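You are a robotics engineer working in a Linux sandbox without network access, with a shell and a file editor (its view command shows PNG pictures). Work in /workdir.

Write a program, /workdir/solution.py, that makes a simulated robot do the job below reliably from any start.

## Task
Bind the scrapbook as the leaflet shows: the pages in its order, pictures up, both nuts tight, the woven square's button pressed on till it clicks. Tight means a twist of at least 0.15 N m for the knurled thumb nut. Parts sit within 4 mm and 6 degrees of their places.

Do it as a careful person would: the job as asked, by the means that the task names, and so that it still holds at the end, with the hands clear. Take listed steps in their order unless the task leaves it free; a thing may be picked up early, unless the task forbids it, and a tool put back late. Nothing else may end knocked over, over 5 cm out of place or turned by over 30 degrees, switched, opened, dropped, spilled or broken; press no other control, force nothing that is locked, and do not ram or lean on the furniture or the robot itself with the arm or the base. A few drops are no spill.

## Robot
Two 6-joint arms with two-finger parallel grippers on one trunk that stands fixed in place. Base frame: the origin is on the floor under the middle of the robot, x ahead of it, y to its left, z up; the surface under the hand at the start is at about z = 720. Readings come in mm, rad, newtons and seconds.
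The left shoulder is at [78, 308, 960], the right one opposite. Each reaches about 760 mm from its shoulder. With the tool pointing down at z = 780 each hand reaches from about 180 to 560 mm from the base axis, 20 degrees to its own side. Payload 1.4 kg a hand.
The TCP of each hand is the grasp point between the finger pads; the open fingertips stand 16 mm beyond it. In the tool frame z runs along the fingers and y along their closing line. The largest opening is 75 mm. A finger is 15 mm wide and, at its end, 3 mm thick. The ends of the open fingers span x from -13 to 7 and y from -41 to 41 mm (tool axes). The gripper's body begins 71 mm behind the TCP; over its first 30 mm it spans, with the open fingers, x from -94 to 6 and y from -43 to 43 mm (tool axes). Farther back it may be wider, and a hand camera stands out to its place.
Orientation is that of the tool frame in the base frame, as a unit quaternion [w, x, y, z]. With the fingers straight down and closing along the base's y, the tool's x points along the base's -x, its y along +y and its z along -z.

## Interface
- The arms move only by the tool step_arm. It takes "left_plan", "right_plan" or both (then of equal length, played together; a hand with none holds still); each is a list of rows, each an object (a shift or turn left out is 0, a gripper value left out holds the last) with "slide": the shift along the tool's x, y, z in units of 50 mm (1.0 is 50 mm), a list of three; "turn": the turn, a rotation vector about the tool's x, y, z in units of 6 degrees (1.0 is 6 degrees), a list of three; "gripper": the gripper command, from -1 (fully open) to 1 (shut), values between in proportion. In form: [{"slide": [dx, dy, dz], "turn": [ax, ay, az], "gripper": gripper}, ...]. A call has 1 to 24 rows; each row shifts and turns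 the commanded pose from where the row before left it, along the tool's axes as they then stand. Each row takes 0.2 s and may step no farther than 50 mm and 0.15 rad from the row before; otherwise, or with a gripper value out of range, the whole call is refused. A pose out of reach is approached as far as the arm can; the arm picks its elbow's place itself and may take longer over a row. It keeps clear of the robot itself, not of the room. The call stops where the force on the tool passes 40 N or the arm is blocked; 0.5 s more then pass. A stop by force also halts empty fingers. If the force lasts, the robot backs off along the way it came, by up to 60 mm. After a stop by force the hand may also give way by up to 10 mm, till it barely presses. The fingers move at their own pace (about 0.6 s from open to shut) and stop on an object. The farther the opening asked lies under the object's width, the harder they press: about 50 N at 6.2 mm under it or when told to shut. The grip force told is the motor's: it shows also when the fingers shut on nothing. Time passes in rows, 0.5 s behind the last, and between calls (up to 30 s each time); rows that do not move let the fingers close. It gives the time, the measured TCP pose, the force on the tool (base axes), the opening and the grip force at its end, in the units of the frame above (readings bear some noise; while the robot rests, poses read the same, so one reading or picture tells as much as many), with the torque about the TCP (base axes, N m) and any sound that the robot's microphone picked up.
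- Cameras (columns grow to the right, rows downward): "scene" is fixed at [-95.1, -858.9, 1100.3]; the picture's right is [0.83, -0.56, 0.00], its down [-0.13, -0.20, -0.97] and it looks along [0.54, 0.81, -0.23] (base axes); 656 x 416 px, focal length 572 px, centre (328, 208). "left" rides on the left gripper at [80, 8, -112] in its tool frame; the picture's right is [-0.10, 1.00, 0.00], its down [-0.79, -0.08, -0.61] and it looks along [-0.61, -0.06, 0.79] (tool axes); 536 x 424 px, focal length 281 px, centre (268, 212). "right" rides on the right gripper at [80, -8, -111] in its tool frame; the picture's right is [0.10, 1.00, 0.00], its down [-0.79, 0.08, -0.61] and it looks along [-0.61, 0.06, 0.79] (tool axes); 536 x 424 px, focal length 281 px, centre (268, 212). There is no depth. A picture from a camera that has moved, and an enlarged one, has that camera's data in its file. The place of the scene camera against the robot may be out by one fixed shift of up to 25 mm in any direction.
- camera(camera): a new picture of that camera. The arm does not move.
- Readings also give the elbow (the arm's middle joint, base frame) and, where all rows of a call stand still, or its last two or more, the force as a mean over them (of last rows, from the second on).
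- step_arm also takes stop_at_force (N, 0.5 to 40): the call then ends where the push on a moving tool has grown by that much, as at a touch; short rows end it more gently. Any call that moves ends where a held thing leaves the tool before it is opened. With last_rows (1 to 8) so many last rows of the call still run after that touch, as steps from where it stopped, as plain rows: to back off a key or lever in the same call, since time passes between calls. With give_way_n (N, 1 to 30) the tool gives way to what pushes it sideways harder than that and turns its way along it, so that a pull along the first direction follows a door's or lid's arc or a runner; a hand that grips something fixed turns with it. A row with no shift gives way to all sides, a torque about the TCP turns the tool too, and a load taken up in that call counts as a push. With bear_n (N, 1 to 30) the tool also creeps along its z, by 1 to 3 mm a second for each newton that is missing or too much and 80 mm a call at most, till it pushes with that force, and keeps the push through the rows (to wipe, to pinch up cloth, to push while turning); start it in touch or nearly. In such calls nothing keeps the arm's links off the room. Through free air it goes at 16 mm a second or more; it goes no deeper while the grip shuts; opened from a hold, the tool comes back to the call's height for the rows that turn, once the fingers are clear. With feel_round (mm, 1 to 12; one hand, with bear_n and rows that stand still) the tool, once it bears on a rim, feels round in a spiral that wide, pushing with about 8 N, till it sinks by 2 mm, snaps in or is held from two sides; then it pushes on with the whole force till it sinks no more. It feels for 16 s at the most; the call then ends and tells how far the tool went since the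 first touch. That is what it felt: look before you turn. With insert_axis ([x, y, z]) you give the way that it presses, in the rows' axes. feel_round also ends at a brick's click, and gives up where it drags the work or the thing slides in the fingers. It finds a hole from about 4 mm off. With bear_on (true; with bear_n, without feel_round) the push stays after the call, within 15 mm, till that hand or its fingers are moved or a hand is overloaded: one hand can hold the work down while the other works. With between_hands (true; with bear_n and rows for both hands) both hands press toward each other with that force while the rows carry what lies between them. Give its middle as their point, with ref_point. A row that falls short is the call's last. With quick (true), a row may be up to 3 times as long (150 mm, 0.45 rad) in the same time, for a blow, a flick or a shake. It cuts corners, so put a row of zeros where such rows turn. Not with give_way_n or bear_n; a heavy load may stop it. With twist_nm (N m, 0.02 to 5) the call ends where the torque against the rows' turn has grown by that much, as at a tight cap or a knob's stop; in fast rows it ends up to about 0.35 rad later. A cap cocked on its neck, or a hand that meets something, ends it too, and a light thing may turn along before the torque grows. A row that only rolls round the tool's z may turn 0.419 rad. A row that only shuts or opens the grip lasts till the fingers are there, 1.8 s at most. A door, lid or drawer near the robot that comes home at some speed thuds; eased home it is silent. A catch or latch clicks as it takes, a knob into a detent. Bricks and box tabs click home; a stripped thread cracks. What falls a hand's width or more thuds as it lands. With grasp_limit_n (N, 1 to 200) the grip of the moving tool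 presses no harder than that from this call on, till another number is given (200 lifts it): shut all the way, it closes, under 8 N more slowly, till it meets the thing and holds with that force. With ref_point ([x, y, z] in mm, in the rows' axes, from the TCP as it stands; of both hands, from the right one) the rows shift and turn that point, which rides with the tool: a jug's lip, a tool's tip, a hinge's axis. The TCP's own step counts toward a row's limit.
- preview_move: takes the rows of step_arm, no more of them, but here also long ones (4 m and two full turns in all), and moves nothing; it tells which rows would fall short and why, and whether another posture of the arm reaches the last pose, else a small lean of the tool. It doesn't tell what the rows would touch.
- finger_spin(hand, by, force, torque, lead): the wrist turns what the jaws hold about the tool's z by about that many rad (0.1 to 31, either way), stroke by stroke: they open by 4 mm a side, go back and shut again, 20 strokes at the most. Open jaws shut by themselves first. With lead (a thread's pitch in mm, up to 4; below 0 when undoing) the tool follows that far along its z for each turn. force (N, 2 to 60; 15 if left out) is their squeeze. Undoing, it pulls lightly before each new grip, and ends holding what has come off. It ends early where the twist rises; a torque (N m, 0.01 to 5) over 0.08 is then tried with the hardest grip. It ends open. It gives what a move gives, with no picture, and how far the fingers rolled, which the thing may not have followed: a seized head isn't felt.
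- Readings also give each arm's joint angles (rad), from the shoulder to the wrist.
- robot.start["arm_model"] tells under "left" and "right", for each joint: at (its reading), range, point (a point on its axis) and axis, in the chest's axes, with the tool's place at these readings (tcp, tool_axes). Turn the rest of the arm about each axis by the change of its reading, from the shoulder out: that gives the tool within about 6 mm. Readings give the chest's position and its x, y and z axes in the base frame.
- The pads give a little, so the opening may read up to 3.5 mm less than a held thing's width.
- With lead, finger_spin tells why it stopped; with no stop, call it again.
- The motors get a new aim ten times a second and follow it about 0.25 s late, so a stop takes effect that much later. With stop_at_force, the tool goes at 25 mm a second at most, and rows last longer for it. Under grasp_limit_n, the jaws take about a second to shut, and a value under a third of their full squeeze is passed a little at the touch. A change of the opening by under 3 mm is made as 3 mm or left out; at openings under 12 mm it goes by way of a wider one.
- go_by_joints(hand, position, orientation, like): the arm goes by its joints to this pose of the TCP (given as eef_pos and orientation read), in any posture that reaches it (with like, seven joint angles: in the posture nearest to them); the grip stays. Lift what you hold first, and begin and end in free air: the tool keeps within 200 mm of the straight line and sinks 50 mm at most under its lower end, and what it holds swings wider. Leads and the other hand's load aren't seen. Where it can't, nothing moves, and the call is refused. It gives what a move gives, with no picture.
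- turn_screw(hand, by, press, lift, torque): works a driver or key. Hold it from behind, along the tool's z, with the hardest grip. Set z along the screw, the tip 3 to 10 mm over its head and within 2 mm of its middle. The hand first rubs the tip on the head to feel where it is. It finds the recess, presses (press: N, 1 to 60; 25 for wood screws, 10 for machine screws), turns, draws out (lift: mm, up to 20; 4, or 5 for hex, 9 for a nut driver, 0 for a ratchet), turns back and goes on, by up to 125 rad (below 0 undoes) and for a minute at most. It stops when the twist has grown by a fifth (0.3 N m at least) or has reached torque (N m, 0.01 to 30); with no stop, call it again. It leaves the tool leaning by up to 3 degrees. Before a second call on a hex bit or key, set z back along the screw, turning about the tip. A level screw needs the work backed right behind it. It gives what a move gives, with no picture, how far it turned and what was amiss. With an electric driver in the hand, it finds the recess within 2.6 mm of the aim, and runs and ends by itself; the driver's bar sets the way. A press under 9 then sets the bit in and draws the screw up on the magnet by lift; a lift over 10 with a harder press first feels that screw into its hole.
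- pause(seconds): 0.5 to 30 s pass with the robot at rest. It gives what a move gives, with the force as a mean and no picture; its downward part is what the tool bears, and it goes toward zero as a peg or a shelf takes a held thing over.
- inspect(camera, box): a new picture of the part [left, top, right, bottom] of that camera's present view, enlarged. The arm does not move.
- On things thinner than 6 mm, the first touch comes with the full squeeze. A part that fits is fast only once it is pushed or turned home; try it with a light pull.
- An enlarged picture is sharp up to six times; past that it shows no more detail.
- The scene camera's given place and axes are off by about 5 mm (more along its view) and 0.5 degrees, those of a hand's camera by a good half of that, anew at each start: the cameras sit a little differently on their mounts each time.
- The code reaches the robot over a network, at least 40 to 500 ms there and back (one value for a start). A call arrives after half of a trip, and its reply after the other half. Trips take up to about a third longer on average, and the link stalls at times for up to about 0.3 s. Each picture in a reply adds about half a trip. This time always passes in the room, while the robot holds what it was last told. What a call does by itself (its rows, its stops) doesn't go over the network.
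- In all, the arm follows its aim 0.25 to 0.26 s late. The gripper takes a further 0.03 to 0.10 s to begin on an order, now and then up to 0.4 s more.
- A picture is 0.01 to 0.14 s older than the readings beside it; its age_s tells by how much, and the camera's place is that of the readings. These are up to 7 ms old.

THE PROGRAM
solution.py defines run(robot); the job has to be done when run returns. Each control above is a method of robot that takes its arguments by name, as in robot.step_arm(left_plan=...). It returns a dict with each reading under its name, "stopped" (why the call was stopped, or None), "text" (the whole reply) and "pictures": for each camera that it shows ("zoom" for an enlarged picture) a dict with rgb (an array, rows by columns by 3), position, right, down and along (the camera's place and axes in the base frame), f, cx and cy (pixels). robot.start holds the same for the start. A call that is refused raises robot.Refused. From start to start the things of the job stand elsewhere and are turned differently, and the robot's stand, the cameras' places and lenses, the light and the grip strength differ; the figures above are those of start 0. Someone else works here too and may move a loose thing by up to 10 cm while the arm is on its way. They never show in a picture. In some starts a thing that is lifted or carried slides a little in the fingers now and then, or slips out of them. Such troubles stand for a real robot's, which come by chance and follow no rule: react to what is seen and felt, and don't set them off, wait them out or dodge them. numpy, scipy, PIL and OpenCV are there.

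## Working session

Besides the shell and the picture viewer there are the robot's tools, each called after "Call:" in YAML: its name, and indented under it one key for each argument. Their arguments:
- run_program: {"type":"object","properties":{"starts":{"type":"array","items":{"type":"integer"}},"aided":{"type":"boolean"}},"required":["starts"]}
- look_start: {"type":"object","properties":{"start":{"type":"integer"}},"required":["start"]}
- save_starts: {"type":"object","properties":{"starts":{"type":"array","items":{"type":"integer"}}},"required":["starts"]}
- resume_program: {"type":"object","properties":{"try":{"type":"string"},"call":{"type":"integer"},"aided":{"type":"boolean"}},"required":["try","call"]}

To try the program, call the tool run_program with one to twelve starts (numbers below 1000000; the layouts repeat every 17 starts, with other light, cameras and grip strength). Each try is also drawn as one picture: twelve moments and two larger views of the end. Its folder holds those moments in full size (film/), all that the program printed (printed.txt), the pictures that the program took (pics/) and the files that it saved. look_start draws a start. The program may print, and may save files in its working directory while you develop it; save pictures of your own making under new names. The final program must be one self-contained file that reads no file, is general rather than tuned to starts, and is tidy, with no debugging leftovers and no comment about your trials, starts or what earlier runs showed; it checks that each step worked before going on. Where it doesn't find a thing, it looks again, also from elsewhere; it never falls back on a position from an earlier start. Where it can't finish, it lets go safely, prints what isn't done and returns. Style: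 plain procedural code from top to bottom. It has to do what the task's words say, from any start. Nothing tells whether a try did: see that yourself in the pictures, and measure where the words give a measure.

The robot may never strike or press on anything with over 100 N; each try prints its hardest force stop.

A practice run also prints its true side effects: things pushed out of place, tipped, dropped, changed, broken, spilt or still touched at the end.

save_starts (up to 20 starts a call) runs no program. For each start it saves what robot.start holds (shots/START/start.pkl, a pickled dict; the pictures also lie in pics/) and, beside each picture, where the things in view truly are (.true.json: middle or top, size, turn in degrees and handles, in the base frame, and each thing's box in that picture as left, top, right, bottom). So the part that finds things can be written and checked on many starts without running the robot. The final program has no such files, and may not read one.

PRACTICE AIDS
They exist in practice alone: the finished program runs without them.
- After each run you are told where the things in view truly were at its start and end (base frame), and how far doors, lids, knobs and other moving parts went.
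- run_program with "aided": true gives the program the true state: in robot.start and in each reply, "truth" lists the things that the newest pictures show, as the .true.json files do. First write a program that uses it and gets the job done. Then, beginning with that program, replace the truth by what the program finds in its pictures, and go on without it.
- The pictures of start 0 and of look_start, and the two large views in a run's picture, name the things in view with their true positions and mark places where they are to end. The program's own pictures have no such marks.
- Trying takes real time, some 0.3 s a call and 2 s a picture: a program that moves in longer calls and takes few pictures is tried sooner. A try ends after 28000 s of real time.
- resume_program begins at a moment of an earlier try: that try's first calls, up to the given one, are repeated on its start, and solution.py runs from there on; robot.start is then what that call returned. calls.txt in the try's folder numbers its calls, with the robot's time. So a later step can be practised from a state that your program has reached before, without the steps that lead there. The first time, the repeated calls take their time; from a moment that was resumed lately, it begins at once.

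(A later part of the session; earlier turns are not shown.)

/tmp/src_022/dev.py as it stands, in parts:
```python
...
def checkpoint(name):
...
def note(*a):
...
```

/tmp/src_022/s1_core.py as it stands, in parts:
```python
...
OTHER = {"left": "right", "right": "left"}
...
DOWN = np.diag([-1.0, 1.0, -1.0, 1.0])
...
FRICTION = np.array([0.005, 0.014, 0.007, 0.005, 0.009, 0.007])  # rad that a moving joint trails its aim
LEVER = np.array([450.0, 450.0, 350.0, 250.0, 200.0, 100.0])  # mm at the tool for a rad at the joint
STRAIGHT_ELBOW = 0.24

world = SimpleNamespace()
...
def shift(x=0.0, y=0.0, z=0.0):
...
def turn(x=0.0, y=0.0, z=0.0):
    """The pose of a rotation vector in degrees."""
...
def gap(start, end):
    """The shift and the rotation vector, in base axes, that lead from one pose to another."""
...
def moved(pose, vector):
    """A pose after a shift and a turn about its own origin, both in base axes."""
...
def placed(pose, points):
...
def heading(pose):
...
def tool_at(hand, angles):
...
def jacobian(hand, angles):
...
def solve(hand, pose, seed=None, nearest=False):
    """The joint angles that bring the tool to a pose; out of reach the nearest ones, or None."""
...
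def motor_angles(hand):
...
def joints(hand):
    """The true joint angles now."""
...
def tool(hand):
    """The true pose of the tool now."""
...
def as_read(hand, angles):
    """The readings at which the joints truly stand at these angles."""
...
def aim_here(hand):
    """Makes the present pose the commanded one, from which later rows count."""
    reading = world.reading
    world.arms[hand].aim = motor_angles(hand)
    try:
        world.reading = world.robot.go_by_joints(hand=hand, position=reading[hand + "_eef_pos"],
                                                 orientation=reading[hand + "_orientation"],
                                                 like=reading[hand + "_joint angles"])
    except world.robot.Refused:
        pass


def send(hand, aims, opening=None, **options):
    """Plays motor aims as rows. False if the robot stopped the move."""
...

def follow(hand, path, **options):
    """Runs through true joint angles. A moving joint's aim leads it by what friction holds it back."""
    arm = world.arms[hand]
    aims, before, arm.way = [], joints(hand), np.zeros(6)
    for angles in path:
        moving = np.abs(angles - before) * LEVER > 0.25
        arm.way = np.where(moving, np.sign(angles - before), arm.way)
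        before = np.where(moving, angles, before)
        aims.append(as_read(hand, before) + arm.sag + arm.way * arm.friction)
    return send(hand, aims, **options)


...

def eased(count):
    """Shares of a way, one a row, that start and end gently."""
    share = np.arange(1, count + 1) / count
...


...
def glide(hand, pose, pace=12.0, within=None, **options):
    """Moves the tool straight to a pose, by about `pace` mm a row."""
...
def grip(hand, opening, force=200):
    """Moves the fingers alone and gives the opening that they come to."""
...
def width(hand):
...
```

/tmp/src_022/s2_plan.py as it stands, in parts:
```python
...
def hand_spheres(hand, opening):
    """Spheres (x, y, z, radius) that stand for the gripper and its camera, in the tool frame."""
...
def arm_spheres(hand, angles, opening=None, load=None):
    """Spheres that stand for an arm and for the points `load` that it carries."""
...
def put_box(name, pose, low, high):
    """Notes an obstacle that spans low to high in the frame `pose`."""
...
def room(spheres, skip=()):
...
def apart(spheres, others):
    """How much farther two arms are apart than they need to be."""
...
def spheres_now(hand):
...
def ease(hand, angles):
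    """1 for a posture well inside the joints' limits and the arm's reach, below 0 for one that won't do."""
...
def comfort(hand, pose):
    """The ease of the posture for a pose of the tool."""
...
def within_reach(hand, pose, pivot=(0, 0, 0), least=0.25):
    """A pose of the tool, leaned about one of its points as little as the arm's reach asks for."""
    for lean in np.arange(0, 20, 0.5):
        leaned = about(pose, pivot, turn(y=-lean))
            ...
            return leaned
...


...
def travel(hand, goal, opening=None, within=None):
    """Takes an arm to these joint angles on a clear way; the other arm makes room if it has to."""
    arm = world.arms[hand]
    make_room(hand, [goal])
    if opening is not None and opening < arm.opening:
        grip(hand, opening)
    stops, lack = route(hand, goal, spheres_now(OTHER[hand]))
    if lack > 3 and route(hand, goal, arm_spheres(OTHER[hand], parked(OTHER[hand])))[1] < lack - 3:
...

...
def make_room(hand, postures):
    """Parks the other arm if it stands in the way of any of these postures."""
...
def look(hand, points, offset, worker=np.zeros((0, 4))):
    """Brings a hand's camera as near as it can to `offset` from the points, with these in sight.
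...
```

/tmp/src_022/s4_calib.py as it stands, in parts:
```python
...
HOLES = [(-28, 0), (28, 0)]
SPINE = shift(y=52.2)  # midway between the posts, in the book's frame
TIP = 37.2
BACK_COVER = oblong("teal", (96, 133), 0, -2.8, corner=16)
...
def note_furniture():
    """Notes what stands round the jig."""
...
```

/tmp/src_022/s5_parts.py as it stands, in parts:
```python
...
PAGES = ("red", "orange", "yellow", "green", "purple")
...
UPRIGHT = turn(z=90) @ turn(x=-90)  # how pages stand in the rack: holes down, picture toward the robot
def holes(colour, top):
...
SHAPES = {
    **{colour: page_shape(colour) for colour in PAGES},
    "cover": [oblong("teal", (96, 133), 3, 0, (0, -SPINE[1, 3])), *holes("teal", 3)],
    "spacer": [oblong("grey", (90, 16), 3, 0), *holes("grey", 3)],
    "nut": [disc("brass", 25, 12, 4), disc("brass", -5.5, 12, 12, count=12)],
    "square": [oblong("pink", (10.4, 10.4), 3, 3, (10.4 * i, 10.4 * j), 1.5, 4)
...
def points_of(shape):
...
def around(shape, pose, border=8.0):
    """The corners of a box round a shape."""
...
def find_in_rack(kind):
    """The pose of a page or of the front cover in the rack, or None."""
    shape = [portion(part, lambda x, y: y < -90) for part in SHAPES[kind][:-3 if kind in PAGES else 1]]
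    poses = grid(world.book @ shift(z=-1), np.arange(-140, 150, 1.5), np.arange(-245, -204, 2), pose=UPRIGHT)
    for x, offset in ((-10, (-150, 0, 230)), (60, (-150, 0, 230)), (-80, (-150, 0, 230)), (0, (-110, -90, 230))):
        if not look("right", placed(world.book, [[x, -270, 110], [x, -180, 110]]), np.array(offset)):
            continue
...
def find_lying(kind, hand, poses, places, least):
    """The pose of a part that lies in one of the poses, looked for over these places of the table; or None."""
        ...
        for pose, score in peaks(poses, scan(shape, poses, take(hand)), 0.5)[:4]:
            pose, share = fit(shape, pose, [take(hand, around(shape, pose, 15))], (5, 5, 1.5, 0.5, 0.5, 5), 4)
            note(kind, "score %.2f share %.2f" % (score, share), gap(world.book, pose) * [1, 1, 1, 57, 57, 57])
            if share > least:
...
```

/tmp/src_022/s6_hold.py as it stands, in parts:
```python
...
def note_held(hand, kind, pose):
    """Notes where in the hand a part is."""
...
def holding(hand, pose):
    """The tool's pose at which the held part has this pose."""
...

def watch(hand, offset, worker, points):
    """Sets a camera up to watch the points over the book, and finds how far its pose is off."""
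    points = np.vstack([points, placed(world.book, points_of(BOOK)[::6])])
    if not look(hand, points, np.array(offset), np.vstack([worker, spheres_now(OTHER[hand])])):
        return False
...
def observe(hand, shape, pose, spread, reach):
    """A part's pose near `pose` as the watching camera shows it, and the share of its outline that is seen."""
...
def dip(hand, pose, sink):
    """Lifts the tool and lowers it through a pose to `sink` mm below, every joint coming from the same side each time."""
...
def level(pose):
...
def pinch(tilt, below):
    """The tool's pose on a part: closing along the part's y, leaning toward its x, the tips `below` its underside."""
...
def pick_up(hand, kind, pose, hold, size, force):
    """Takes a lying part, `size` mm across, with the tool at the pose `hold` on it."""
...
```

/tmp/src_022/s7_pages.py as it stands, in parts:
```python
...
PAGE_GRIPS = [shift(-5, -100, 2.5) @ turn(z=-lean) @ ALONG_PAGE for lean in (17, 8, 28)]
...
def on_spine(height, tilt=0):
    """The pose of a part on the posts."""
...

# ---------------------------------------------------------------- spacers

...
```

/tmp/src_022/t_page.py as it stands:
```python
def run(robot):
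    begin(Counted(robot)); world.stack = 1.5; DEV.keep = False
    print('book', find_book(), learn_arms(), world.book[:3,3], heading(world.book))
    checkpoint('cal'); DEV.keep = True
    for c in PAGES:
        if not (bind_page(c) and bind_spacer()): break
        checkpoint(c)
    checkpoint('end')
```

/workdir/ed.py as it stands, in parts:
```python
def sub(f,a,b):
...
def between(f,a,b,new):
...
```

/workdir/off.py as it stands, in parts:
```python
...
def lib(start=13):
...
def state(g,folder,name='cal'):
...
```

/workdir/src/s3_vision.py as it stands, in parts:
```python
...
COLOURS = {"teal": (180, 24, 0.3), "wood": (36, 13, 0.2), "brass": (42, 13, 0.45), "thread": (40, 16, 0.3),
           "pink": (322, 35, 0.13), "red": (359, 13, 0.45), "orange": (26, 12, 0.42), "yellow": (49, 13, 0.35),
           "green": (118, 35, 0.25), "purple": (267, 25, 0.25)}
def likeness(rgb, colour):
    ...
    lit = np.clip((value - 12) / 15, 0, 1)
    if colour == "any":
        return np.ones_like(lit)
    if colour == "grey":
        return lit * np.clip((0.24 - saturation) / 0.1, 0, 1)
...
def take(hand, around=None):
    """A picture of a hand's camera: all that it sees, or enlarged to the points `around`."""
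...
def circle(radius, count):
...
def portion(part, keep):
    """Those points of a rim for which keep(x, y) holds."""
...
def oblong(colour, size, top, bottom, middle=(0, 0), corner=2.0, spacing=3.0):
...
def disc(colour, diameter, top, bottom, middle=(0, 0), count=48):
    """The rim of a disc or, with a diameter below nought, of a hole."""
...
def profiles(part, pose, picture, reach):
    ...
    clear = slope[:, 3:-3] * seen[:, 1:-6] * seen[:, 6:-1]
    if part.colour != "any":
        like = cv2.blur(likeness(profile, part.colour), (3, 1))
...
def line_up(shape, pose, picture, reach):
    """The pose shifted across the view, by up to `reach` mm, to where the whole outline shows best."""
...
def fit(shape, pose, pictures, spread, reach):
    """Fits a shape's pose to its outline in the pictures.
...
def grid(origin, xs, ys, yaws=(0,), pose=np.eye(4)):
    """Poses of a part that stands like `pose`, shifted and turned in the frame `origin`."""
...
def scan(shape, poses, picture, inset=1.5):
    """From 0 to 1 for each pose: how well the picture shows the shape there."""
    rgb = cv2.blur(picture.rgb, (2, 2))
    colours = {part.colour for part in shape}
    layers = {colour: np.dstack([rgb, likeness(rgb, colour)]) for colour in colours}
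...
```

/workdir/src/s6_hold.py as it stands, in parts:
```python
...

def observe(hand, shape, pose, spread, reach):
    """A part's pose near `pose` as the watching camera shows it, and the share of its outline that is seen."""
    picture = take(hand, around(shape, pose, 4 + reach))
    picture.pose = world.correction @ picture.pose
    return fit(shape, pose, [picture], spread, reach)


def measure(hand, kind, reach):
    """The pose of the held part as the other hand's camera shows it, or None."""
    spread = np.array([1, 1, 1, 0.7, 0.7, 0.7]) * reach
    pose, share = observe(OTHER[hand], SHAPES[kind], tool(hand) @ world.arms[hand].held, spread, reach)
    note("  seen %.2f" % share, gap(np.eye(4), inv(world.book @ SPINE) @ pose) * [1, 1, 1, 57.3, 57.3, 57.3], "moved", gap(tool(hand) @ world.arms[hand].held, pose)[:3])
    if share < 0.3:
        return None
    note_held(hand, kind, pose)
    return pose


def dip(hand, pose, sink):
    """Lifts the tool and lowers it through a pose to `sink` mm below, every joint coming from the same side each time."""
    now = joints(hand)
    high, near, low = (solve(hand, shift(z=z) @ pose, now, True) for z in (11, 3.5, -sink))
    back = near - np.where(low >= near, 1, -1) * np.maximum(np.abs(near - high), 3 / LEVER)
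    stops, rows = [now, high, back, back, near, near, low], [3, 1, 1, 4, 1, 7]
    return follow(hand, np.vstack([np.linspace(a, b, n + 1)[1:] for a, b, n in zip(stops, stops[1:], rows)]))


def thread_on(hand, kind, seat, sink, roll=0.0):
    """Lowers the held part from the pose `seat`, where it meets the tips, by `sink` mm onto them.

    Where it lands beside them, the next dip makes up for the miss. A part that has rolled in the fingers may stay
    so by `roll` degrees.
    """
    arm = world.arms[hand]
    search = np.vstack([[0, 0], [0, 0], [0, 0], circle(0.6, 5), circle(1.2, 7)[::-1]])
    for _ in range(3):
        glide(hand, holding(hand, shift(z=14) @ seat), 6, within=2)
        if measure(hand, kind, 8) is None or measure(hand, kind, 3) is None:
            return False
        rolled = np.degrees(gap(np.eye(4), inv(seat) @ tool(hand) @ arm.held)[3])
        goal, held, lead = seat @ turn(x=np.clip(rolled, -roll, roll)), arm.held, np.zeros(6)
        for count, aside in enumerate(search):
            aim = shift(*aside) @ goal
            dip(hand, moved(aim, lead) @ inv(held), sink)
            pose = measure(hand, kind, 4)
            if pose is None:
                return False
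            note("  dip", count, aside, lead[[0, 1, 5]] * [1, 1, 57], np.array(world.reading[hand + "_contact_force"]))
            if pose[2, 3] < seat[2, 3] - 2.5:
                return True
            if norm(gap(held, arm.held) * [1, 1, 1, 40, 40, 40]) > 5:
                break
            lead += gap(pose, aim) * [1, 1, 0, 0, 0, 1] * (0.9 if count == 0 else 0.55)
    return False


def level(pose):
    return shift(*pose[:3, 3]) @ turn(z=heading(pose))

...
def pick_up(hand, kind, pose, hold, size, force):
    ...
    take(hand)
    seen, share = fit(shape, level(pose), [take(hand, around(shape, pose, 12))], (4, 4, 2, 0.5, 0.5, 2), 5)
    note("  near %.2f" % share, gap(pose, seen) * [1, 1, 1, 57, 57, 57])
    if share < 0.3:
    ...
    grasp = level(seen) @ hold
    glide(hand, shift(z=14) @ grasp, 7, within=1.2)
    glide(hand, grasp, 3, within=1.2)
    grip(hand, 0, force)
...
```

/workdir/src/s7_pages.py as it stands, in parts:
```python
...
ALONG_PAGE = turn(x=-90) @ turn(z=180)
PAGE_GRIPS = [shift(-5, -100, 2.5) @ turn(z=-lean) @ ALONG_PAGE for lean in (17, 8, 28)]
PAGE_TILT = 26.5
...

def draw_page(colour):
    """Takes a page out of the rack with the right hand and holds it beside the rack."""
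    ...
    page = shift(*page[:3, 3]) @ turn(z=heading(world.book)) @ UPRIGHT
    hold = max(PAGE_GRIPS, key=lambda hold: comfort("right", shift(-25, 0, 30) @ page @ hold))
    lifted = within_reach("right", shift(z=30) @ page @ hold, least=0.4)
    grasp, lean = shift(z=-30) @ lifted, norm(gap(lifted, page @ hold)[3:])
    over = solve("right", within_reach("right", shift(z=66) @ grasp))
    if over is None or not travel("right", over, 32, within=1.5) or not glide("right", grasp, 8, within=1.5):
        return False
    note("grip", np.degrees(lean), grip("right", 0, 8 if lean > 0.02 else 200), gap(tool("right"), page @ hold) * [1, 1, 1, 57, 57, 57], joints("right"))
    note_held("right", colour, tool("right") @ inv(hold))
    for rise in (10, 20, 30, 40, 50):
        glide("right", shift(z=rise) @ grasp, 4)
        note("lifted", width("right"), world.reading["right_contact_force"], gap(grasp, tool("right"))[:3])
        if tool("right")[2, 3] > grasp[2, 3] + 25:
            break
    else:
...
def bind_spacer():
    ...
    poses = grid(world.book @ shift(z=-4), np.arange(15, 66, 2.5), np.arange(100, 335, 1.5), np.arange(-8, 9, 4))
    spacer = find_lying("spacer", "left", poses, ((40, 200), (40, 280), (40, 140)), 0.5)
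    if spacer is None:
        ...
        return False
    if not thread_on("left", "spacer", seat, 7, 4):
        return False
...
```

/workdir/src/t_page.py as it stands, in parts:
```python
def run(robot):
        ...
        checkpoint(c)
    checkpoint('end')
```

```bash
cd /workdir
python3 - <<'E'
from ed import *
sub('s1_core.py','STRAIGHT_ELBOW = 0.24','STIFFNESS = np.array([80.0, 80.0, 80.0, 10.0, 10.0, 10.0])  # N m for a rad between a joint and its aim\nSTRAIGHT_ELBOW = 0.24')
between('s1_core.py','def follow(','def eased(','''def follow(hand, path, force=(0, 0, 0), **options):
    """Runs through true joint angles, bearing with `force` on what the tool meets.

    A moving joint's aim leads it by what friction holds it back.
    """
    arm = world.arms[hand]
    aims, before, arm.way = [], joints(hand), np.zeros(6)
    for angles in path:
        moving = np.abs(angles - before) * LEVER > 0.25
        arm.way = np.where(moving, np.sign(angles - before), arm.way)
        before = np.where(moving, angles, before)
        bearing = np.array(force) @ jacobian(hand, before)[1][:3] / 1000 / STIFFNESS
        aims.append(as_read(hand, before) + arm.sag + arm.way * arm.friction + bearing)
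    return send(hand, aims, **options)


def settle(hand, angles, within, rounds=4):
    """Nudges the joints in free air till the tool is within so many mm of their pose, and learns their friction."""
    arm = world.arms[hand]
    for left in range(rounds, -1, -1):
        now = joints(hand)
        error = np.clip(angles - now, -0.01, 0.01) * np.abs(arm.way)
        arm.friction = np.clip(arm.friction + 0.15 * arm.way * error, 0.4 * FRICTION, 2 * FRICTION)
        arm.sag = np.clip(arm.sag + 0.25 * error, -0.012, 0.012)
        miss = gap(tool_at(hand, now), tool_at(hand, angles))
        if max(norm(miss[:3]), 100 * norm(miss[3:])) < within or not left or not follow(hand, [angles]):
            return


''')
sub('s1_core.py','''    world.arms[hand].aim = motor_angles(hand)
    try:''','''    world.arms[hand].aim, world.arms[hand].sag = motor_angles(hand), np.zeros(6)
    try:''')
sub('s2_plan.py','''    make_room(hand, [goal])
''','''    make_room(hand, [goal])
    if within or arm.load is not None:
        aim_here(hand)
''')
sub('s3_vision.py','''    if colour == "any":
        return np.ones_like(lit)
''','')
sub('s3_vision.py','if part.colour != "any":','if part.colour in COLOURS:')
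sub('s3_vision.py','''    rgb = cv2.blur(picture.rgb, (2, 2))
    colours''','''    rgb, shape = cv2.blur(picture.rgb, (2, 2)), [part for part in shape if part.colour]
    colours''')
sub('s4_calib.py','TIP = 37.2','TIP = 37.8')
sub('s5_parts.py','''    "spacer": [oblong("grey", (90, 16), 3, 0), *holes("grey", 3)],''','''    "spacer": [oblong("grey", (90, 16), 3, 0, spacing=2), oblong(None, (90, 16), 3, 3, spacing=2),
               *(disc("grey", -6.6, 3, 3, hole, 32) for hole in HOLES)],''')
sub('s5_parts.py','''            pose, share = fit(shape, pose, [take(hand, around(shape, pose, 15))], (5, 5, 1.5, 0.5, 0.5, 5), 4)
''','''            close = take(hand, around(shape, pose, 15))
            pose, share = fit(shape, line_up(shape, pose, close, 5), [close], (5, 5, 1.5, 0.5, 0.5, 5), 2)
''')
sub('s5_parts.py','''    shape = [portion(part, lambda x, y: y < -90) for part in SHAPES[kind][:-3 if kind in PAGES else 1]]
''','''    shape = [portion(part, lambda x, y: y < -90) for part in SHAPES[kind][:2]] if kind in PAGES else SHAPES[kind][:1]
''')
sub('s5_parts.py','''    for x, offset in ((-10, (-150, 0, 230)), (60, (-150, 0, 230)), (-80, (-150, 0, 230)), (0, (-110, -90, 230))):
''','''    views = [(-10, (-150, 0, 230)), (60, (-150, 0, 230)), (-80, (-150, 0, 230)), (0, (-110, -90, 230))]
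    for x, offset in views if kind in PAGES else [(110, (-220, 0, 150)), *views]:
''')
between('s6_hold.py','def observe(','def dip(','''def observe(hand, shape, pose, spread, reach):
    """A part's pose near `pose` as the watching camera shows it, and the share of its outline that is seen."""
    picture = take(hand, around(shape, pose, 4 + reach))
    picture.pose = world.correction @ picture.pose
    return fit(shape, line_up(shape, pose, picture, reach), [picture], spread, max(1.2, reach / 4))


def measure(hand, kind, reach):
    """The pose of the held part as the other hand's camera shows it, or None.

    The part may have slid and turned between the pads, but it keeps flat to them.
    """
    held = world.arms[hand].held
    spread = np.r_[2, 2, 2, 0.7 + 3 * np.abs(held[1, :3])]
    pose, share = observe(OTHER[hand], SHAPES[kind], tool(hand) @ held, spread, reach)
    note("  seen %.2f" % share, gap(np.eye(4), inv(world.book @ SPINE) @ pose) * [1, 1, 1, 57.3, 57.3, 57.3], "moved", gap(tool(hand) @ world.arms[hand].held, pose)[:3])
    if share < 0.6:
        return None
    note_held(hand, kind, pose)
    return pose


''')
between('s6_hold.py','def dip(','def level(','''def dip(hand, pose, sink):
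    """Lifts the tool and lowers it through a pose to `sink` mm below, every joint coming from the same side each time."""
    now = joints(hand)
    high, near, low = (solve(hand, shift(z=z) @ pose, now, True) for z in (11, 3.5, -sink))
    if np.abs(high - now).max() > 0.25 or apart(arm_spheres(hand, low), spheres_now(OTHER[hand])) < 0:
        return False
    back = near - np.where(low >= near, 1, -1) * np.maximum(np.abs(near - high), 3 / LEVER)
    stops, rows = [now, high, back, back, near, near, low], [3, 1, 1, 4, 1, 7]
    return follow(hand, np.vstack([np.linspace(a, b, n + 1)[1:] for a, b, n in zip(stops, stops[1:], rows)]))


def thread_on(hand, kind, seat, sink):
    """Lowers the held part from the pose `seat`, where it meets the tips, by `sink` mm onto them.

    Where it lands beside them, the next dip makes up for the miss.
    """
    arm = world.arms[hand]
    search = np.vstack([[0, 0], [0, 0], [0, 0], circle(0.6, 5), circle(1.2, 7)[::-1]])
    for _ in range(3):
        glide(hand, holding(hand, shift(z=14) @ seat), 6)
        if measure(hand, kind, 9) is None or measure(hand, kind, 3) is None:
            return False
        held, lead = arm.held, np.zeros(6)
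        for count, aside in enumerate(search):
            aim = shift(*aside) @ seat
            if not dip(hand, moved(aim, lead) @ inv(held), sink):
                return False
            pose = measure(hand, kind, 5)
            if pose is not None and 1.6 < seat[2, 3] - pose[2, 3] < 0.6 * sink:
                glide(hand, holding(hand, shift(z=-sink) @ seat), 1.5, force=(0, 0, -1.5))
                pose = measure(hand, kind, 5)
            if pose is None:
                return False
            note("  dip", count, aside, lead[[0, 1, 5]] * [1, 1, 57], np.array(world.reading[hand + "_contact_force"]))
            if seat[2, 3] - pose[2, 3] > 3:
                return True
            if norm(gap(held, arm.held) * [1, 1, 1, 40, 40, 40]) > 5:
                break
            lead += gap(pose, aim) * [1, 1, 0, 0, 0, 1] * (0.8 if count == 0 else 0.5)
    return False


''')
sub('s6_hold.py','''    seen, share = fit(shape, level(pose), [take(hand, around(shape, pose, 12))], (4, 4, 2, 0.5, 0.5, 2), 5)
''','''    close = take(hand, around(shape, pose, 12))
    seen, share = fit(shape, line_up(shape, level(pose), close, 8), [close], (4, 4, 2, 0.5, 0.5, 2), 1.5)
''')
sub('s6_hold.py','if share < 0.3:\n        return False\n    grasp','if share < 0.6:\n        return False\n    grasp')
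sub('s6_hold.py','7, within=1.2)','7, within=2)')
sub('s6_hold.py','3, within=1.2)','3, within=1.5)')
sub('s7_pages.py','shift(-5, -100, 2.5)','shift(-5, -82, 2.5)')
sub('s7_pages.py','seat, 7, 4)','seat, 7)')
sub('s7_pages.py','(40, 140)), 0.5)','(40, 140)), 0.7)')
between('s7_pages.py','    hold = max(PAGE_GRIPS','    swung =','''    hold = max(PAGE_GRIPS, key=lambda hold: comfort("right", shift(-25, 0, 30) @ page @ hold))
    foot = placed(inv(hold), [0, 0, 0])
    grasp = within_reach("right", page @ hold, foot, 0.02)
    over = solve("right", within_reach("right", shift(z=80) @ grasp))
    if over is None or not travel("right", over, 22, within=1.5):
        return False
    glide("right", within_reach("right", shift(z=30) @ grasp, least=0.1), 8)
    glide("right", grasp, 6, within=2)
    note("grip", grip("right", 0), gap(tool("right"), page @ hold) * [1, 1, 1, 57, 57, 57], joints("right"))
    note_held("right", colour, tool("right") @ inv(hold))
    if not 1.5 < width("right") < 6 or not pull_out(foot):
        return False
''')
sub('s7_pages.py','def draw_page(','''def pull_out(foot):
    """Lifts what the right hand holds out of its slot, leaning it about `foot` only where the reach asks for it."""
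    start, pull = tool("right"), 0
    for _ in range(10):
        rise = gap(start, tool("right"))[2]
        note("lifted", width("right"), pull, world.reading["right_contact_force"], gap(start, tool("right")) * [1, 1, 1, 57, 57, 57])
        if rise > 24:
            return True
        glide("right", within_reach("right", shift(z=rise + 10) @ start, foot, 0), 4, force=(0, 0, pull))
        pull = pull + 2.5 if gap(start, tool("right"))[2] < rise + 3 else pull / 2
    return False


def draw_page(''')
sub('s2_plan.py','np.arange(0, 20, 0.5)','np.r_[np.arange(0, 3, 0.25), np.arange(3, 20)]')
open('src/s7_pages.py','a').write('''

# ---------------------------------------------------------------- the front cover

PEG = shift(y=-SPINE[1, 3])  # the foot of the peg, in the cover's frame
PEG_GRIP = PEG @ shift(z=5) @ turn(z=-90) @ turn(y=30) @ DOWN @ shift(3, 0, -16) @ shift(-2, 0, 0)


def bind_cover():
    shape, seat = SHAPES["cover"], on_spine(TIP)
    world.boxes.pop("pages", None)
    put_box("cover", world.book, (100, -280, 0), (120, -170, 122))
    cover = find_in_rack("cover")
    if cover is None:
        return False
    cover = shift(*cover[:3, 3]) @ turn(z=heading(world.book)) @ UPRIGHT
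    before = solve("right", cover @ PEG_GRIP @ shift(z=-45))
    if before is None or not travel("right", before, 30, within=1.5):
        return False
    close = take("right")
    cover, share = fit(shape[:1], line_up(shape[:1], cover, close, 6), [close], (4, 2, 4, 1, 1, 1), 2)
    note("  near %.2f" % share, gap(world.book @ UPRIGHT, cover) * [1, 1, 1, 57, 57, 57])
    cover = shift(*cover[:3, 3]) @ turn(z=heading(world.book)) @ UPRIGHT
    glide("right", cover @ PEG_GRIP @ shift(z=-14), 7, within=2)
    take("right", around(shape[:1], cover, -20))
    glide("right", cover @ PEG_GRIP, 3, within=1.5)
    note("grip", grip("right", 0), gap(tool("right"), cover @ PEG_GRIP) * [1, 1, 1, 57, 57, 57], joints("right"))
    note_held("right", "cover", cover)
    if not 4 < width("right") < 10 or not pull_out((0, 0, 0)):
        return False
    world.boxes.pop("cover")
    glide("right", shift(-30, 0, 40) @ tool("right"), 10)
    worker = arm_spheres("right", solve("right", holding("right", seat)), 30)
    if not travel("right", solve("right", holding("right", shift(0, -45, 60) @ seat))):
        return False
    if not watch("left", (-30, 150, 200), worker, placed(seat, points_of(shape)[::5])):
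        return False
    if not thread_on("right", "cover", seat, 6.5):
        return False
    glide("right", holding("right", on_spine(world.stack)), 2)
    measure("right", "cover", 3)
    grip("right", 24)
    world.arms["right"].load = None
    glide("right", shift(z=45) @ tool("right"), 7)
    pose, share = observe("left", shape, on_spine(world.stack), (1, 1, 3, 2, 2, 1), 4)
    note("laid", share, gap(on_spine(world.stack), pose) * [1, 1, 1, 57, 57, 57])
    world.stack += 3
    return True
''')
sub('t_page.py',"    checkpoint('end')","    else:\n        print('cover', bind_cover())\n    checkpoint('end')")
E
cat > an18.py <<'E'
from off import *
g=lib(0); globals().update({k:v for k,v in g.items() if not k.startswith('__')})
w=state(g,'runs/022_start0','cal')
for bx,by in ((345,-83),(395,-133),(395,67),(445,67),(511,-83),(515,17)):
    w.book=shift(bx,by,738); note_furniture(); w.boxes.pop('pages'); w.stack=26.5
    cover=w.book@shift(116.5,-225,2.3)@UPRIGHT
    for n,P in (('before',cover@PEG_GRIP@shift(z=-45)),('grip',cover@PEG_GRIP),('seat',on_spine(TIP)@PEG_GRIP),('over',shift(0,-45,60)@on_spine(TIP)@PEG_GRIP)):
        q=solve('right',P); print(bx,by,n,q, q is not None and '%.2f room %.0f'%(ease('right',q),room(arm_spheres('right',q,30),('posts',))))
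print((cover@PEG_GRIP).round(2)); print(inv(PEG)@PEG_GRIP); S=hand_spheres('right',8); print((placed(inv(PEG)@PEG_GRIP,S[:,:3])[:,2]-S[:,3])[:25])
E
python3 an18.py
```

```text
345 -83 before [-0.05  0.21  2.84 -0.94  1.53 -0.02] 1.00 room 40
345 -83 grip [-0.04  0.43  2.68 -1.01  1.54 -0.02] 1.00 room 18
345 -83 seat [0.29 0.48 2.29 0.22 1.07 1.91] 0.39 room 40
345 -83 over [0.14 0.28 2.25 0.55 1.05 1.74] 1.00 room 100
395 -133 before [-0.22  0.34  2.6  -0.83  1.38 -0.11] 1.00 room 40
395 -133 grip [-0.19  0.53  2.45 -0.86  1.41 -0.1 ] 1.00 room 18
395 -133 seat [0.11 0.59 2.07 0.42 1.05 1.7 ] 1.00 room 40
395 -133 over [-0.03  0.45  2.    0.72  1.05  1.54] 1.00 room 100
395 67 before [ 0.47  0.4   2.48 -0.72  1.98  0.26] 1.00 room 40
395 67 grip [ 0.42  0.57  2.34 -0.76  1.93  0.23] 1.00 room 18
395 67 seat [0.61 0.75 1.79 0.29 1.14 2.26] -1.93 room 40
395 67 over [0.52 0.54 1.85 0.47 1.12 2.16] -1.25 room 100
445 67 before [ 0.41  0.51  2.29 -0.65  1.92  0.22] 1.00 room 40
445 67 grip [ 0.37  0.67  2.12 -0.65  1.89  0.2 ] 1.00 room 18
445 67 seat [0.55 0.88 1.54 0.44 1.12 2.19] -1.48 room 40
445 67 over [0.46 0.7  1.6  0.61 1.1  2.09] -0.84 room 100
511 -83 before [-0.03  0.6   2.12 -0.62  1.55 -0.01] 1.00 room 40
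511 -83 grip [-0.02  0.77  1.93 -0.59  1.55 -0.01] 1.00 room 18
511 -83 seat [0.19 0.95 1.39 0.7  1.05 1.79] 1.00 room 40
511 -83 over [0.09 0.83 1.35 0.92 1.05 1.68] 1.00 room 100
515 17 before [ 0.22  0.64  2.05 -0.57  1.76  0.12] 1.00 room 40
515 17 grip [ 0.2   0.8   1.86 -0.54  1.75  0.11] 1.00 room 18
515 17 seat [0.39 1.04 1.21 0.69 1.08 2.01] -0.31 room 40
515 17 over [0.3  0.89 1.24 0.85 1.07 1.92] 0.34 room 100
[[  -0.5     0.      0.87  612.14]
 [  -0.      1.     -0.   -208.  ]
 [  -0.87   -0.     -0.5   799.63]
 [   0.      0.      0.      1.  ]]
[[-0.    1.   -0.    0.  ]
 [ 0.87  0.    0.5  -7.13]
 [ 0.5   0.   -0.87 19.36]
 [ 0.    0.    0.    1.  ]]
[ 4.62  6.27  7.92  5.9   8.4  10.75  8.26 11.76 15.76 11.28 17.28 22.78 15.14 24.14 32.64 19.23 31.23 42.73 25.05 36.05 46.05 56.05  4.62  6.27  7.92]
```

```bash
cd /workdir
python3 - <<'E'
from ed import *
between('s7_pages.py','# ---------------------------------------------------------------- spacers',None,'''# ---------------------------------------------------------------- spacers and front cover

def best_pinch(hand, poses, below, at=np.eye(4)):
    """Of the ways to pinch a part at its spot `at`, the most upright one that has all its poses well in reach."""
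    return max((at @ pinch(tilt, below) for tilt in (10, 15, 20, 25, 30, 35)),
               key=lambda hold: min(comfort(hand, shift(z=40) @ pose @ hold) for pose in poses))


def bring_over(hand, kind, seat, opening):
    """Carries the held part to above its seat, and sets the other hand's camera to watch."""
    worker = arm_spheres(hand, solve(hand, holding(hand, seat), nearest=True), opening)
    over = solve(hand, holding(hand, shift(z=45) @ seat))
    return over is not None and travel(hand, over) and watch(OTHER[hand], worker, placed(seat, points_of(SHAPES[kind])[::5]))


def let_go(hand, opening, rise=45):
    grip(hand, opening)
    world.arms[hand].load = None
    glide(hand, within_reach(hand, shift(z=rise) @ tool(hand)), 7)


def bind_flat(hand, kind, thickness):
    """Threads the held part on the posts, lowers it to the pile and lets it go."""
    seat, rest, opening = on_spine(TIP), on_spine(world.stack), width(hand) + 10
    if not bring_over(hand, kind, seat, opening) or not thread_on(hand, kind, seat, 7):
        return False
    glide(hand, holding(hand, shift(z=4 if kind == "spacer" else 1) @ rest), 3)
    measure(hand, kind, 3)
    let_go(hand, opening, TIP + 25 - world.stack)
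    pose, share = observe(OTHER[hand], SHAPES[kind], rest, (1, 1, 3, 2, 2, 1), 5)
    note("laid", share, gap(rest, pose) * [1, 1, 1, 57, 57, 57])
    world.stack += thickness
    return True


def bind_spacer():
    poses = grid(world.book @ shift(z=-4), np.arange(15, 66, 2.5), np.arange(100, 335, 1.5), np.arange(-8, 9, 4))
    spacer = find_lying("spacer", "left", poses, ((40, 200), (40, 280), (40, 140)), 0.7)
    if spacer is None:
        return False
    return (pick_up("left", "spacer", spacer, best_pinch("left", (spacer, on_spine(TIP)), 3.5), 16, 20)
            and bind_flat("left", "spacer", 3))


PEG = shift(0, -SPINE[1, 3], 3)  # the foot of the peg, in the cover's frame


def draw_cover():
    """Takes the front cover out of the rack by its peg and lays it on the rack. Gives its pose there, or None."""
    shape, hold = SHAPES["cover"][:1], PEG @ turn(z=-90) @ shift(-2, 0, 1.5) @ turn(y=30) @ DOWN @ shift(3, 0, -16)
    world.boxes.pop("pages", None)
    put_box("cover", world.book, (100, -280, 0), (120, -170, 122))
    cover = find_in_rack("cover")
    if cover is None:
        return None
    cover = shift(*cover[:3, 3]) @ turn(z=heading(world.book)) @ UPRIGHT
    before = solve("right", cover @ hold @ shift(z=-45))
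    if before is None or not travel("right", before, 30, within=1.5):
        return None
    close = take("right")
    cover, share = fit(shape, line_up(shape, cover, close, 6), [close], (4, 2, 4, 1, 1, 1), 2)
    note("  near %.2f" % share, gap(world.book @ UPRIGHT, cover) * [1, 1, 1, 57, 57, 57])
    cover = shift(*cover[:3, 3]) @ turn(z=heading(world.book)) @ UPRIGHT
    glide("right", cover @ hold @ shift(z=-14), 7, within=2)
    take("right", around(shape, cover, -20))
    glide("right", cover @ hold, 3, within=1.5)
    note("grip", grip("right", 0), gap(tool("right"), cover @ hold) * [1, 1, 1, 57, 57, 57], joints("right"))
    note_held("right", "cover", cover)
    if not 4 < width("right") < 10 or not pull_out((0, 0, 0)):
        return None
    world.boxes.pop("cover")
    glide("right", shift(-20, 0, 45) @ tool("right"), 10)
    rest = world.book @ shift(0, -225, RACK_TOP) @ SPINE
    if not travel("right", solve("right", holding("right", shift(z=50) @ rest))):
        return None
    glide("right", holding("right", shift(z=1) @ rest), 5)
    let_go("right", 30)
    return rest


def bind_cover():
    cover = draw_cover()
    if cover is None:
        return False
    return (pick_up("right", "cover", cover, best_pinch("right", (cover, on_spine(TIP)), -1.5, PEG), 8, 200)
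            and bind_flat("right", "cover", 3))
''')
sub('s4_calib.py','TIP = 37.8','TIP = 37.8\nRACK_TOP = 7.0')
sub('s6_hold.py','def watch(hand, offset, worker, points):','def watch(hand, worker, points):')
sub('s6_hold.py','''    if not look(hand, points, np.array(offset), ''','''    offset = (-30, 150, 200) if hand == "left" else (20, -150, 190)
    if not look(hand, points, np.array(offset), ''')
sub('s7_pages.py','watch("left", (-30, 150, 200), worker','watch("left", worker')
E
./mk.sh t_page.py
```

```text
(no output)
```

Call:
run_program:
  starts: [0,16,1,3]

```text
start 0: the program ran to its end; ended at 1001 s after 452 calls; force stops 0; side effects: none; picture: runs/024_start0/film.png
truly, at the start (base frame, mm): red scrapbook page middle [466.0, -358.0, 797.0], turned 180.0 degrees; spine spacer middle [435.0, 170.0, 735.0], turned -91.0 degrees; orange scrapbook page middle [298.0, -358.0, 797.0], turned 180.0 degrees; spine spacer middle [435.0, 126.0, 735.0], turned -90.0 degrees; yellow scrapbook page middle [382.0, -358.0, 797.0], turned 180.0 degrees; spine spacer middle [435.0, 82.0, 735.0], turned -89.0 degrees; green scrapbook page middle [424.0, -358.0, 797.0], turned -180.0 degrees; spine spacer middle [435.0, 38.0, 735.0], turned -91.0 degrees; purple scrapbook page middle [340.0, -358.0, 797.0], turned -180.0 degrees; spine spacer middle [435.0, -6.0, 735.0], turned -90.0 degrees; scrapbook front cover middle [505.0, -358.0, 792.0], turned 180.0 degrees; woven square middle [320.0, 147.0, 737.0], turned -86.0 degrees; wooden button middle [560.0, 172.0, 725.0], turned -17.0 degrees; knurled thumb nut middle [311.0, -205.0, 726.0], turned 41.0 degrees; yellow bead middle [280.0, -563.0, 727.0], turned 0.0 degrees; yellow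 bead middle [280.0, -613.0, 727.0], turned 0.0 degrees
truly, at the end (base frame, mm): red scrapbook page middle [396.0, -141.0, 742.0], turned -89.0 degrees; spine spacer middle [395.0, -81.0, 762.0], turned -90.0 degrees; orange scrapbook page middle [395.0, -141.0, 747.0], turned -90.0 degrees; yellow scrapbook page middle [395.0, -143.0, 752.0], turned -90.0 degrees; green scrapbook page middle [394.0, -142.0, 756.0], turned -91.0 degrees; purple scrapbook page middle [396.0, -141.0, 761.0], turned -89.0 degrees; scrapbook front cover middle [391.0, -353.0, 750.0], turned -91.0 degrees; woven square middle [320.0, 147.0, 737.0], turned -86.0 degrees; wooden button middle [560.0, 172.0, 725.0], turned -17.0 degrees; knurled thumb nut middle [311.0, -205.0, 726.0], turned 41.0 degrees; knurled thumb nut middle [476.0, -212.0, 726.0], turned -25.0 degrees; scrapbook back cover middle [395.0, -133.0, 756.0], turned -90.0 degrees; short stem middle [440.0, -498.0, 771.0], turned -90.0 degrees; rose calyx middle [355.0, -505.0, 725.0], turned -90.0 degrees; short stem middle [440.0, -548.0, 770.0], turned -90.0 degrees; short stem middle [440.0, -598.0, 770.0], turned -90.0 degrees
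book True True [ 387.01 -140.3   738.  ] -0.7378013078022876
checkpoint cal call 70 pic 37 t 165
checkpoint red call 137 pic 58 t 312
checkpoint orange call 206 pic 78 t 465
checkpoint yellow call 278 pic 102 t 630
checkpoint green call 343 pic 122 t 776
checkpoint purple call 411 pic 145 t 928
cover False
checkpoint end call 452 pic 151 t 1001

start 16: the program ran to its end; ended at 964 s after 544 calls; force stops 0; side effects: none; picture: runs/024_start16/film.png
truly, at the start (base frame, mm): red scrapbook page middle [566.0, -308.0, 797.0], turned 180.0 degrees; spine spacer middle [535.0, 220.0, 735.0], turned -91.0 degrees; orange scrapbook page middle [398.0, -308.0, 797.0], turned 180.0 degrees; spine spacer middle [535.0, 176.0, 735.0], turned -90.0 degrees; yellow scrapbook page middle [482.0, -308.0, 797.0], turned 180.0 degrees; spine spacer middle [535.0, 132.0, 735.0], turned -89.0 degrees; green scrapbook page middle [524.0, -308.0, 797.0], turned -180.0 degrees; spine spacer middle [535.0, 88.0, 735.0], turned -91.0 degrees; purple scrapbook page middle [440.0, -308.0, 797.0], turned -180.0 degrees; spine spacer middle [535.0, 44.0, 735.0], turned -90.0 degrees; scrapbook front cover middle [605.0, -308.0, 792.0], turned 180.0 degrees; woven square middle [421.0, 204.0, 737.0], turned -85.0 degrees; wooden button middle [374.0, 70.0, 725.0], turned -138.0 degrees; knurled thumb nut middle [572.0, -48.0, 726.0], turned 68.0 degrees; yellow bead middle [380.0, -563.0, 727.0], turned 0.0 degrees; yellow bead middle [380.0, -613.0, 727.0], turned 0.0 degrees
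truly, at the end (base frame, mm): red scrapbook page middle [496.0, -92.0, 742.0], turned -90.0 degrees; spine spacer middle [494.0, -32.0, 762.0], turned -90.0 degrees; orange scrapbook page middle [495.0, -93.0, 747.0], turned -90.0 degrees; yellow scrapbook page middle [495.0, -93.0, 751.0], turned -90.0 degrees; green scrapbook page middle [494.0, -91.0, 756.0], turned -90.0 degrees; purple scrapbook page middle [495.0, -93.0, 761.0], turned -90.0 degrees; scrapbook front cover middle [500.0, -297.0, 750.0], turned -91.0 degrees; woven square middle [421.0, 204.0, 737.0], turned -85.0 degrees; wooden button middle [374.0, 70.0, 725.0], turned -138.0 degrees; knurled thumb nut middle [572.0, -48.0, 726.0], turned 68.0 degrees; scrapbook back cover middle [495.0, -83.0, 756.0], turned -90.0 degrees; short stem middle [540.0, -448.0, 771.0], turned -90.0 degrees; rose calyx middle [455.0, -455.0, 725.0], turned -90.0 degrees; short stem middle [540.0, -498.0, 770.0], turned -90.0 degrees; scrapbook leaflet middle [739.0, -83.0, 853.0], turned -90.0 degrees; large petal cup middle [455.0, -543.0, 733.0], turned -90.0 degrees
book True True [510.9  -80.56 738.  ] 0.026805454131226196
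checkpoint cal call 68 pic 37 t 124
checkpoint red call 142 pic 60 t 258
checkpoint orange call 207 pic 79 t 376
checkpoint yellow call 301 pic 112 t 548
checkpoint green call 426 pic 160 t 776
checkpoint purple call 498 pic 182 t 904
cover False
checkpoint end call 544 pic 188 t 964

start 1: the program ran to its end; ended at 799 s after 451 calls; force stops 0; side effects: none; picture: runs/024_start1/film.png
truly, at the start (base frame, mm): red scrapbook page middle [416.0, -308.0, 797.0], turned 180.0 degrees; spine spacer middle [385.0, 220.0, 735.0], turned -91.0 degrees; spine spacer middle [385.0, 176.0, 735.0], turned -90.0 degrees; yellow scrapbook page middle [332.0, -308.0, 797.0], turned -180.0 degrees; spine spacer middle [385.0, 132.0, 735.0], turned -89.0 degrees; green scrapbook page middle [374.0, -308.0, 797.0], turned -180.0 degrees; spine spacer middle [378.0, 81.0, 735.0], turned -92.0 degrees; purple scrapbook page middle [290.0, -308.0, 797.0], turned -180.0 degrees; spine spacer middle [385.0, 44.0, 735.0], turned -90.0 degrees; scrapbook front cover middle [455.0, -308.0, 792.0], turned -180.0 degrees; woven square middle [270.0, 197.0, 737.0], turned -86.0 degrees; wooden button middle [465.0, 230.0, 725.0], turned -165.0 degrees; knurled thumb nut middle [259.0, 16.0, 726.0], turned -52.0 degrees; knurled thumb nut middle [558.0, 247.0, 726.0], turned 136.0 degrees; scrapbook back cover middle [345.0, -83.0, 756.0], turned -90.0 degrees; scrapbook leaflet middle [593.0, -84.0, 853.0], turned -89.0 degrees
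truly, at the end (base frame, mm): red scrapbook page middle [346.0, -92.0, 742.0], turned -90.0 degrees; spine spacer middle [344.0, -32.0, 762.0], turned -90.0 degrees; orange scrapbook page middle [346.0, -92.0, 747.0], turned -90.0 degrees; spine spacer middle [345.0, -32.0, 747.0], turned -90.0 degrees; yellow scrapbook page middle [345.0, -93.0, 752.0], turned -90.0 degrees; spine spacer middle [344.0, -31.0, 752.0], turned -90.0 degrees; green scrapbook page middle [344.0, -92.0, 756.0], turned -91.0 degrees; spine spacer middle [344.0, -32.0, 757.0], turned -90.0 degrees; purple scrapbook page middle [345.0, -93.0, 761.0], turned -90.0 degrees; spine spacer middle [344.0, -32.0, 742.0], turned -91.0 degrees; scrapbook front cover middle [335.0, -302.0, 750.0], turned -90.0 degrees; woven square middle [270.0, 197.0, 737.0], turned -86.0 degrees; wooden button middle [465.0, 230.0, 725.0], turned -165.0 degrees; knurled thumb nut middle [259.0, 16.0, 726.0], turned -52.0 degrees; knurled thumb nut middle [558.0, 247.0, 726.0], turned 136.0 degrees; scrapbook back cover middle [345.0, -83.0, 756.0], turned -90.0 degrees
book True True [344.88 -78.31 738.  ] 0.3701196365169913
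checkpoint cal call 73 pic 38 t 144
checkpoint red call 136 pic 57 t 253
checkpoint orange call 204 pic 76 t 373
checkpoint yellow call 269 pic 95 t 492
checkpoint green call 336 pic 116 t 612
checkpoint purple call 408 pic 139 t 740
cover False
checkpoint end call 451 pic 145 t 799

start 3: the program ran to its end; ended at 856 s after 463 calls; force stops 0; side effects: none; picture: runs/024_start3/film.png
truly, at the start (base frame, mm): red scrapbook page middle [466.0, -158.0, 797.0], turned 180.0 degrees; spine spacer middle [435.0, 370.0, 735.0], turned -91.0 degrees; orange scrapbook page middle [298.0, -158.0, 797.0], turned 180.0 degrees; spine spacer middle [435.0, 326.0, 735.0], turned -90.0 degrees; yellow scrapbook page middle [382.0, -158.0, 797.0], turned 180.0 degrees; spine spacer middle [435.0, 282.0, 735.0], turned -89.0 degrees; green scrapbook page middle [424.0, -158.0, 797.0], turned -180.0 degrees; spine spacer middle [435.0, 238.0, 735.0], turned -91.0 degrees; purple scrapbook page middle [340.0, -158.0, 797.0], turned -180.0 degrees; spine spacer middle [435.0, 194.0, 735.0], turned -90.0 degrees; scrapbook front cover middle [505.0, -158.0, 792.0], turned 180.0 degrees; woven square middle [320.0, 347.0, 737.0], turned -86.0 degrees; wooden button middle [284.0, 265.0, 725.0], turned 137.0 degrees; knurled thumb nut middle [506.0, 179.0, 726.0], turned -129.0 degrees; knurled thumb nut middle [285.0, 16.0, 726.0], turned 92.0 degrees; long stem middle [440.0, -448.0, 791.0], turned -90.0 degrees
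truly, at the end (base frame, mm): red scrapbook page middle [394.0, 58.0, 742.0], turned -91.0 degrees; spine spacer middle [395.0, 119.0, 762.0], turned -90.0 degrees; orange scrapbook page middle [394.0, 57.0, 747.0], turned -90.0 degrees; yellow scrapbook page middle [395.0, 57.0, 752.0], turned -90.0 degrees; green scrapbook page middle [395.0, 58.0, 756.0], turned -90.0 degrees; purple scrapbook page middle [396.0, 57.0, 761.0], turned -90.0 degrees; scrapbook front cover middle [401.0, -146.0, 750.0], turned -89.0 degrees; woven square middle [320.0, 347.0, 737.0], turned -86.0 degrees; wooden button middle [284.0, 265.0, 725.0], turned 137.0 degrees; knurled thumb nut middle [506.0, 179.0, 726.0], turned -129.0 degrees; knurled thumb nut middle [285.0, 16.0, 726.0], turned 92.0 degrees; scrapbook back cover middle [395.0, 67.0, 756.0], turned -90.0 degrees; short stem middle [440.0, -298.0, 771.0], turned -90.0 degrees; rose calyx middle [355.0, -305.0, 725.0], turned -90.0 degrees; short stem middle [440.0, -348.0, 770.0], turned -90.0 degrees; scrapbook leaflet middle [639.0, 67.0, 853.0], turned -90.0 degrees
book True True [397.6   76.31 738.  ] 1.5300142999296278
checkpoint cal call 72 pic 37 t 155
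checkpoint red call 134 pic 56 t 264
checkpoint orange call 220 pic 87 t 420
checkpoint yellow call 286 pic 107 t 541
checkpoint green call 353 pic 127 t 661
checkpoint purple call 426 pic 151 t 800
cover False
checkpoint end call 463 pic 157 t 856
```

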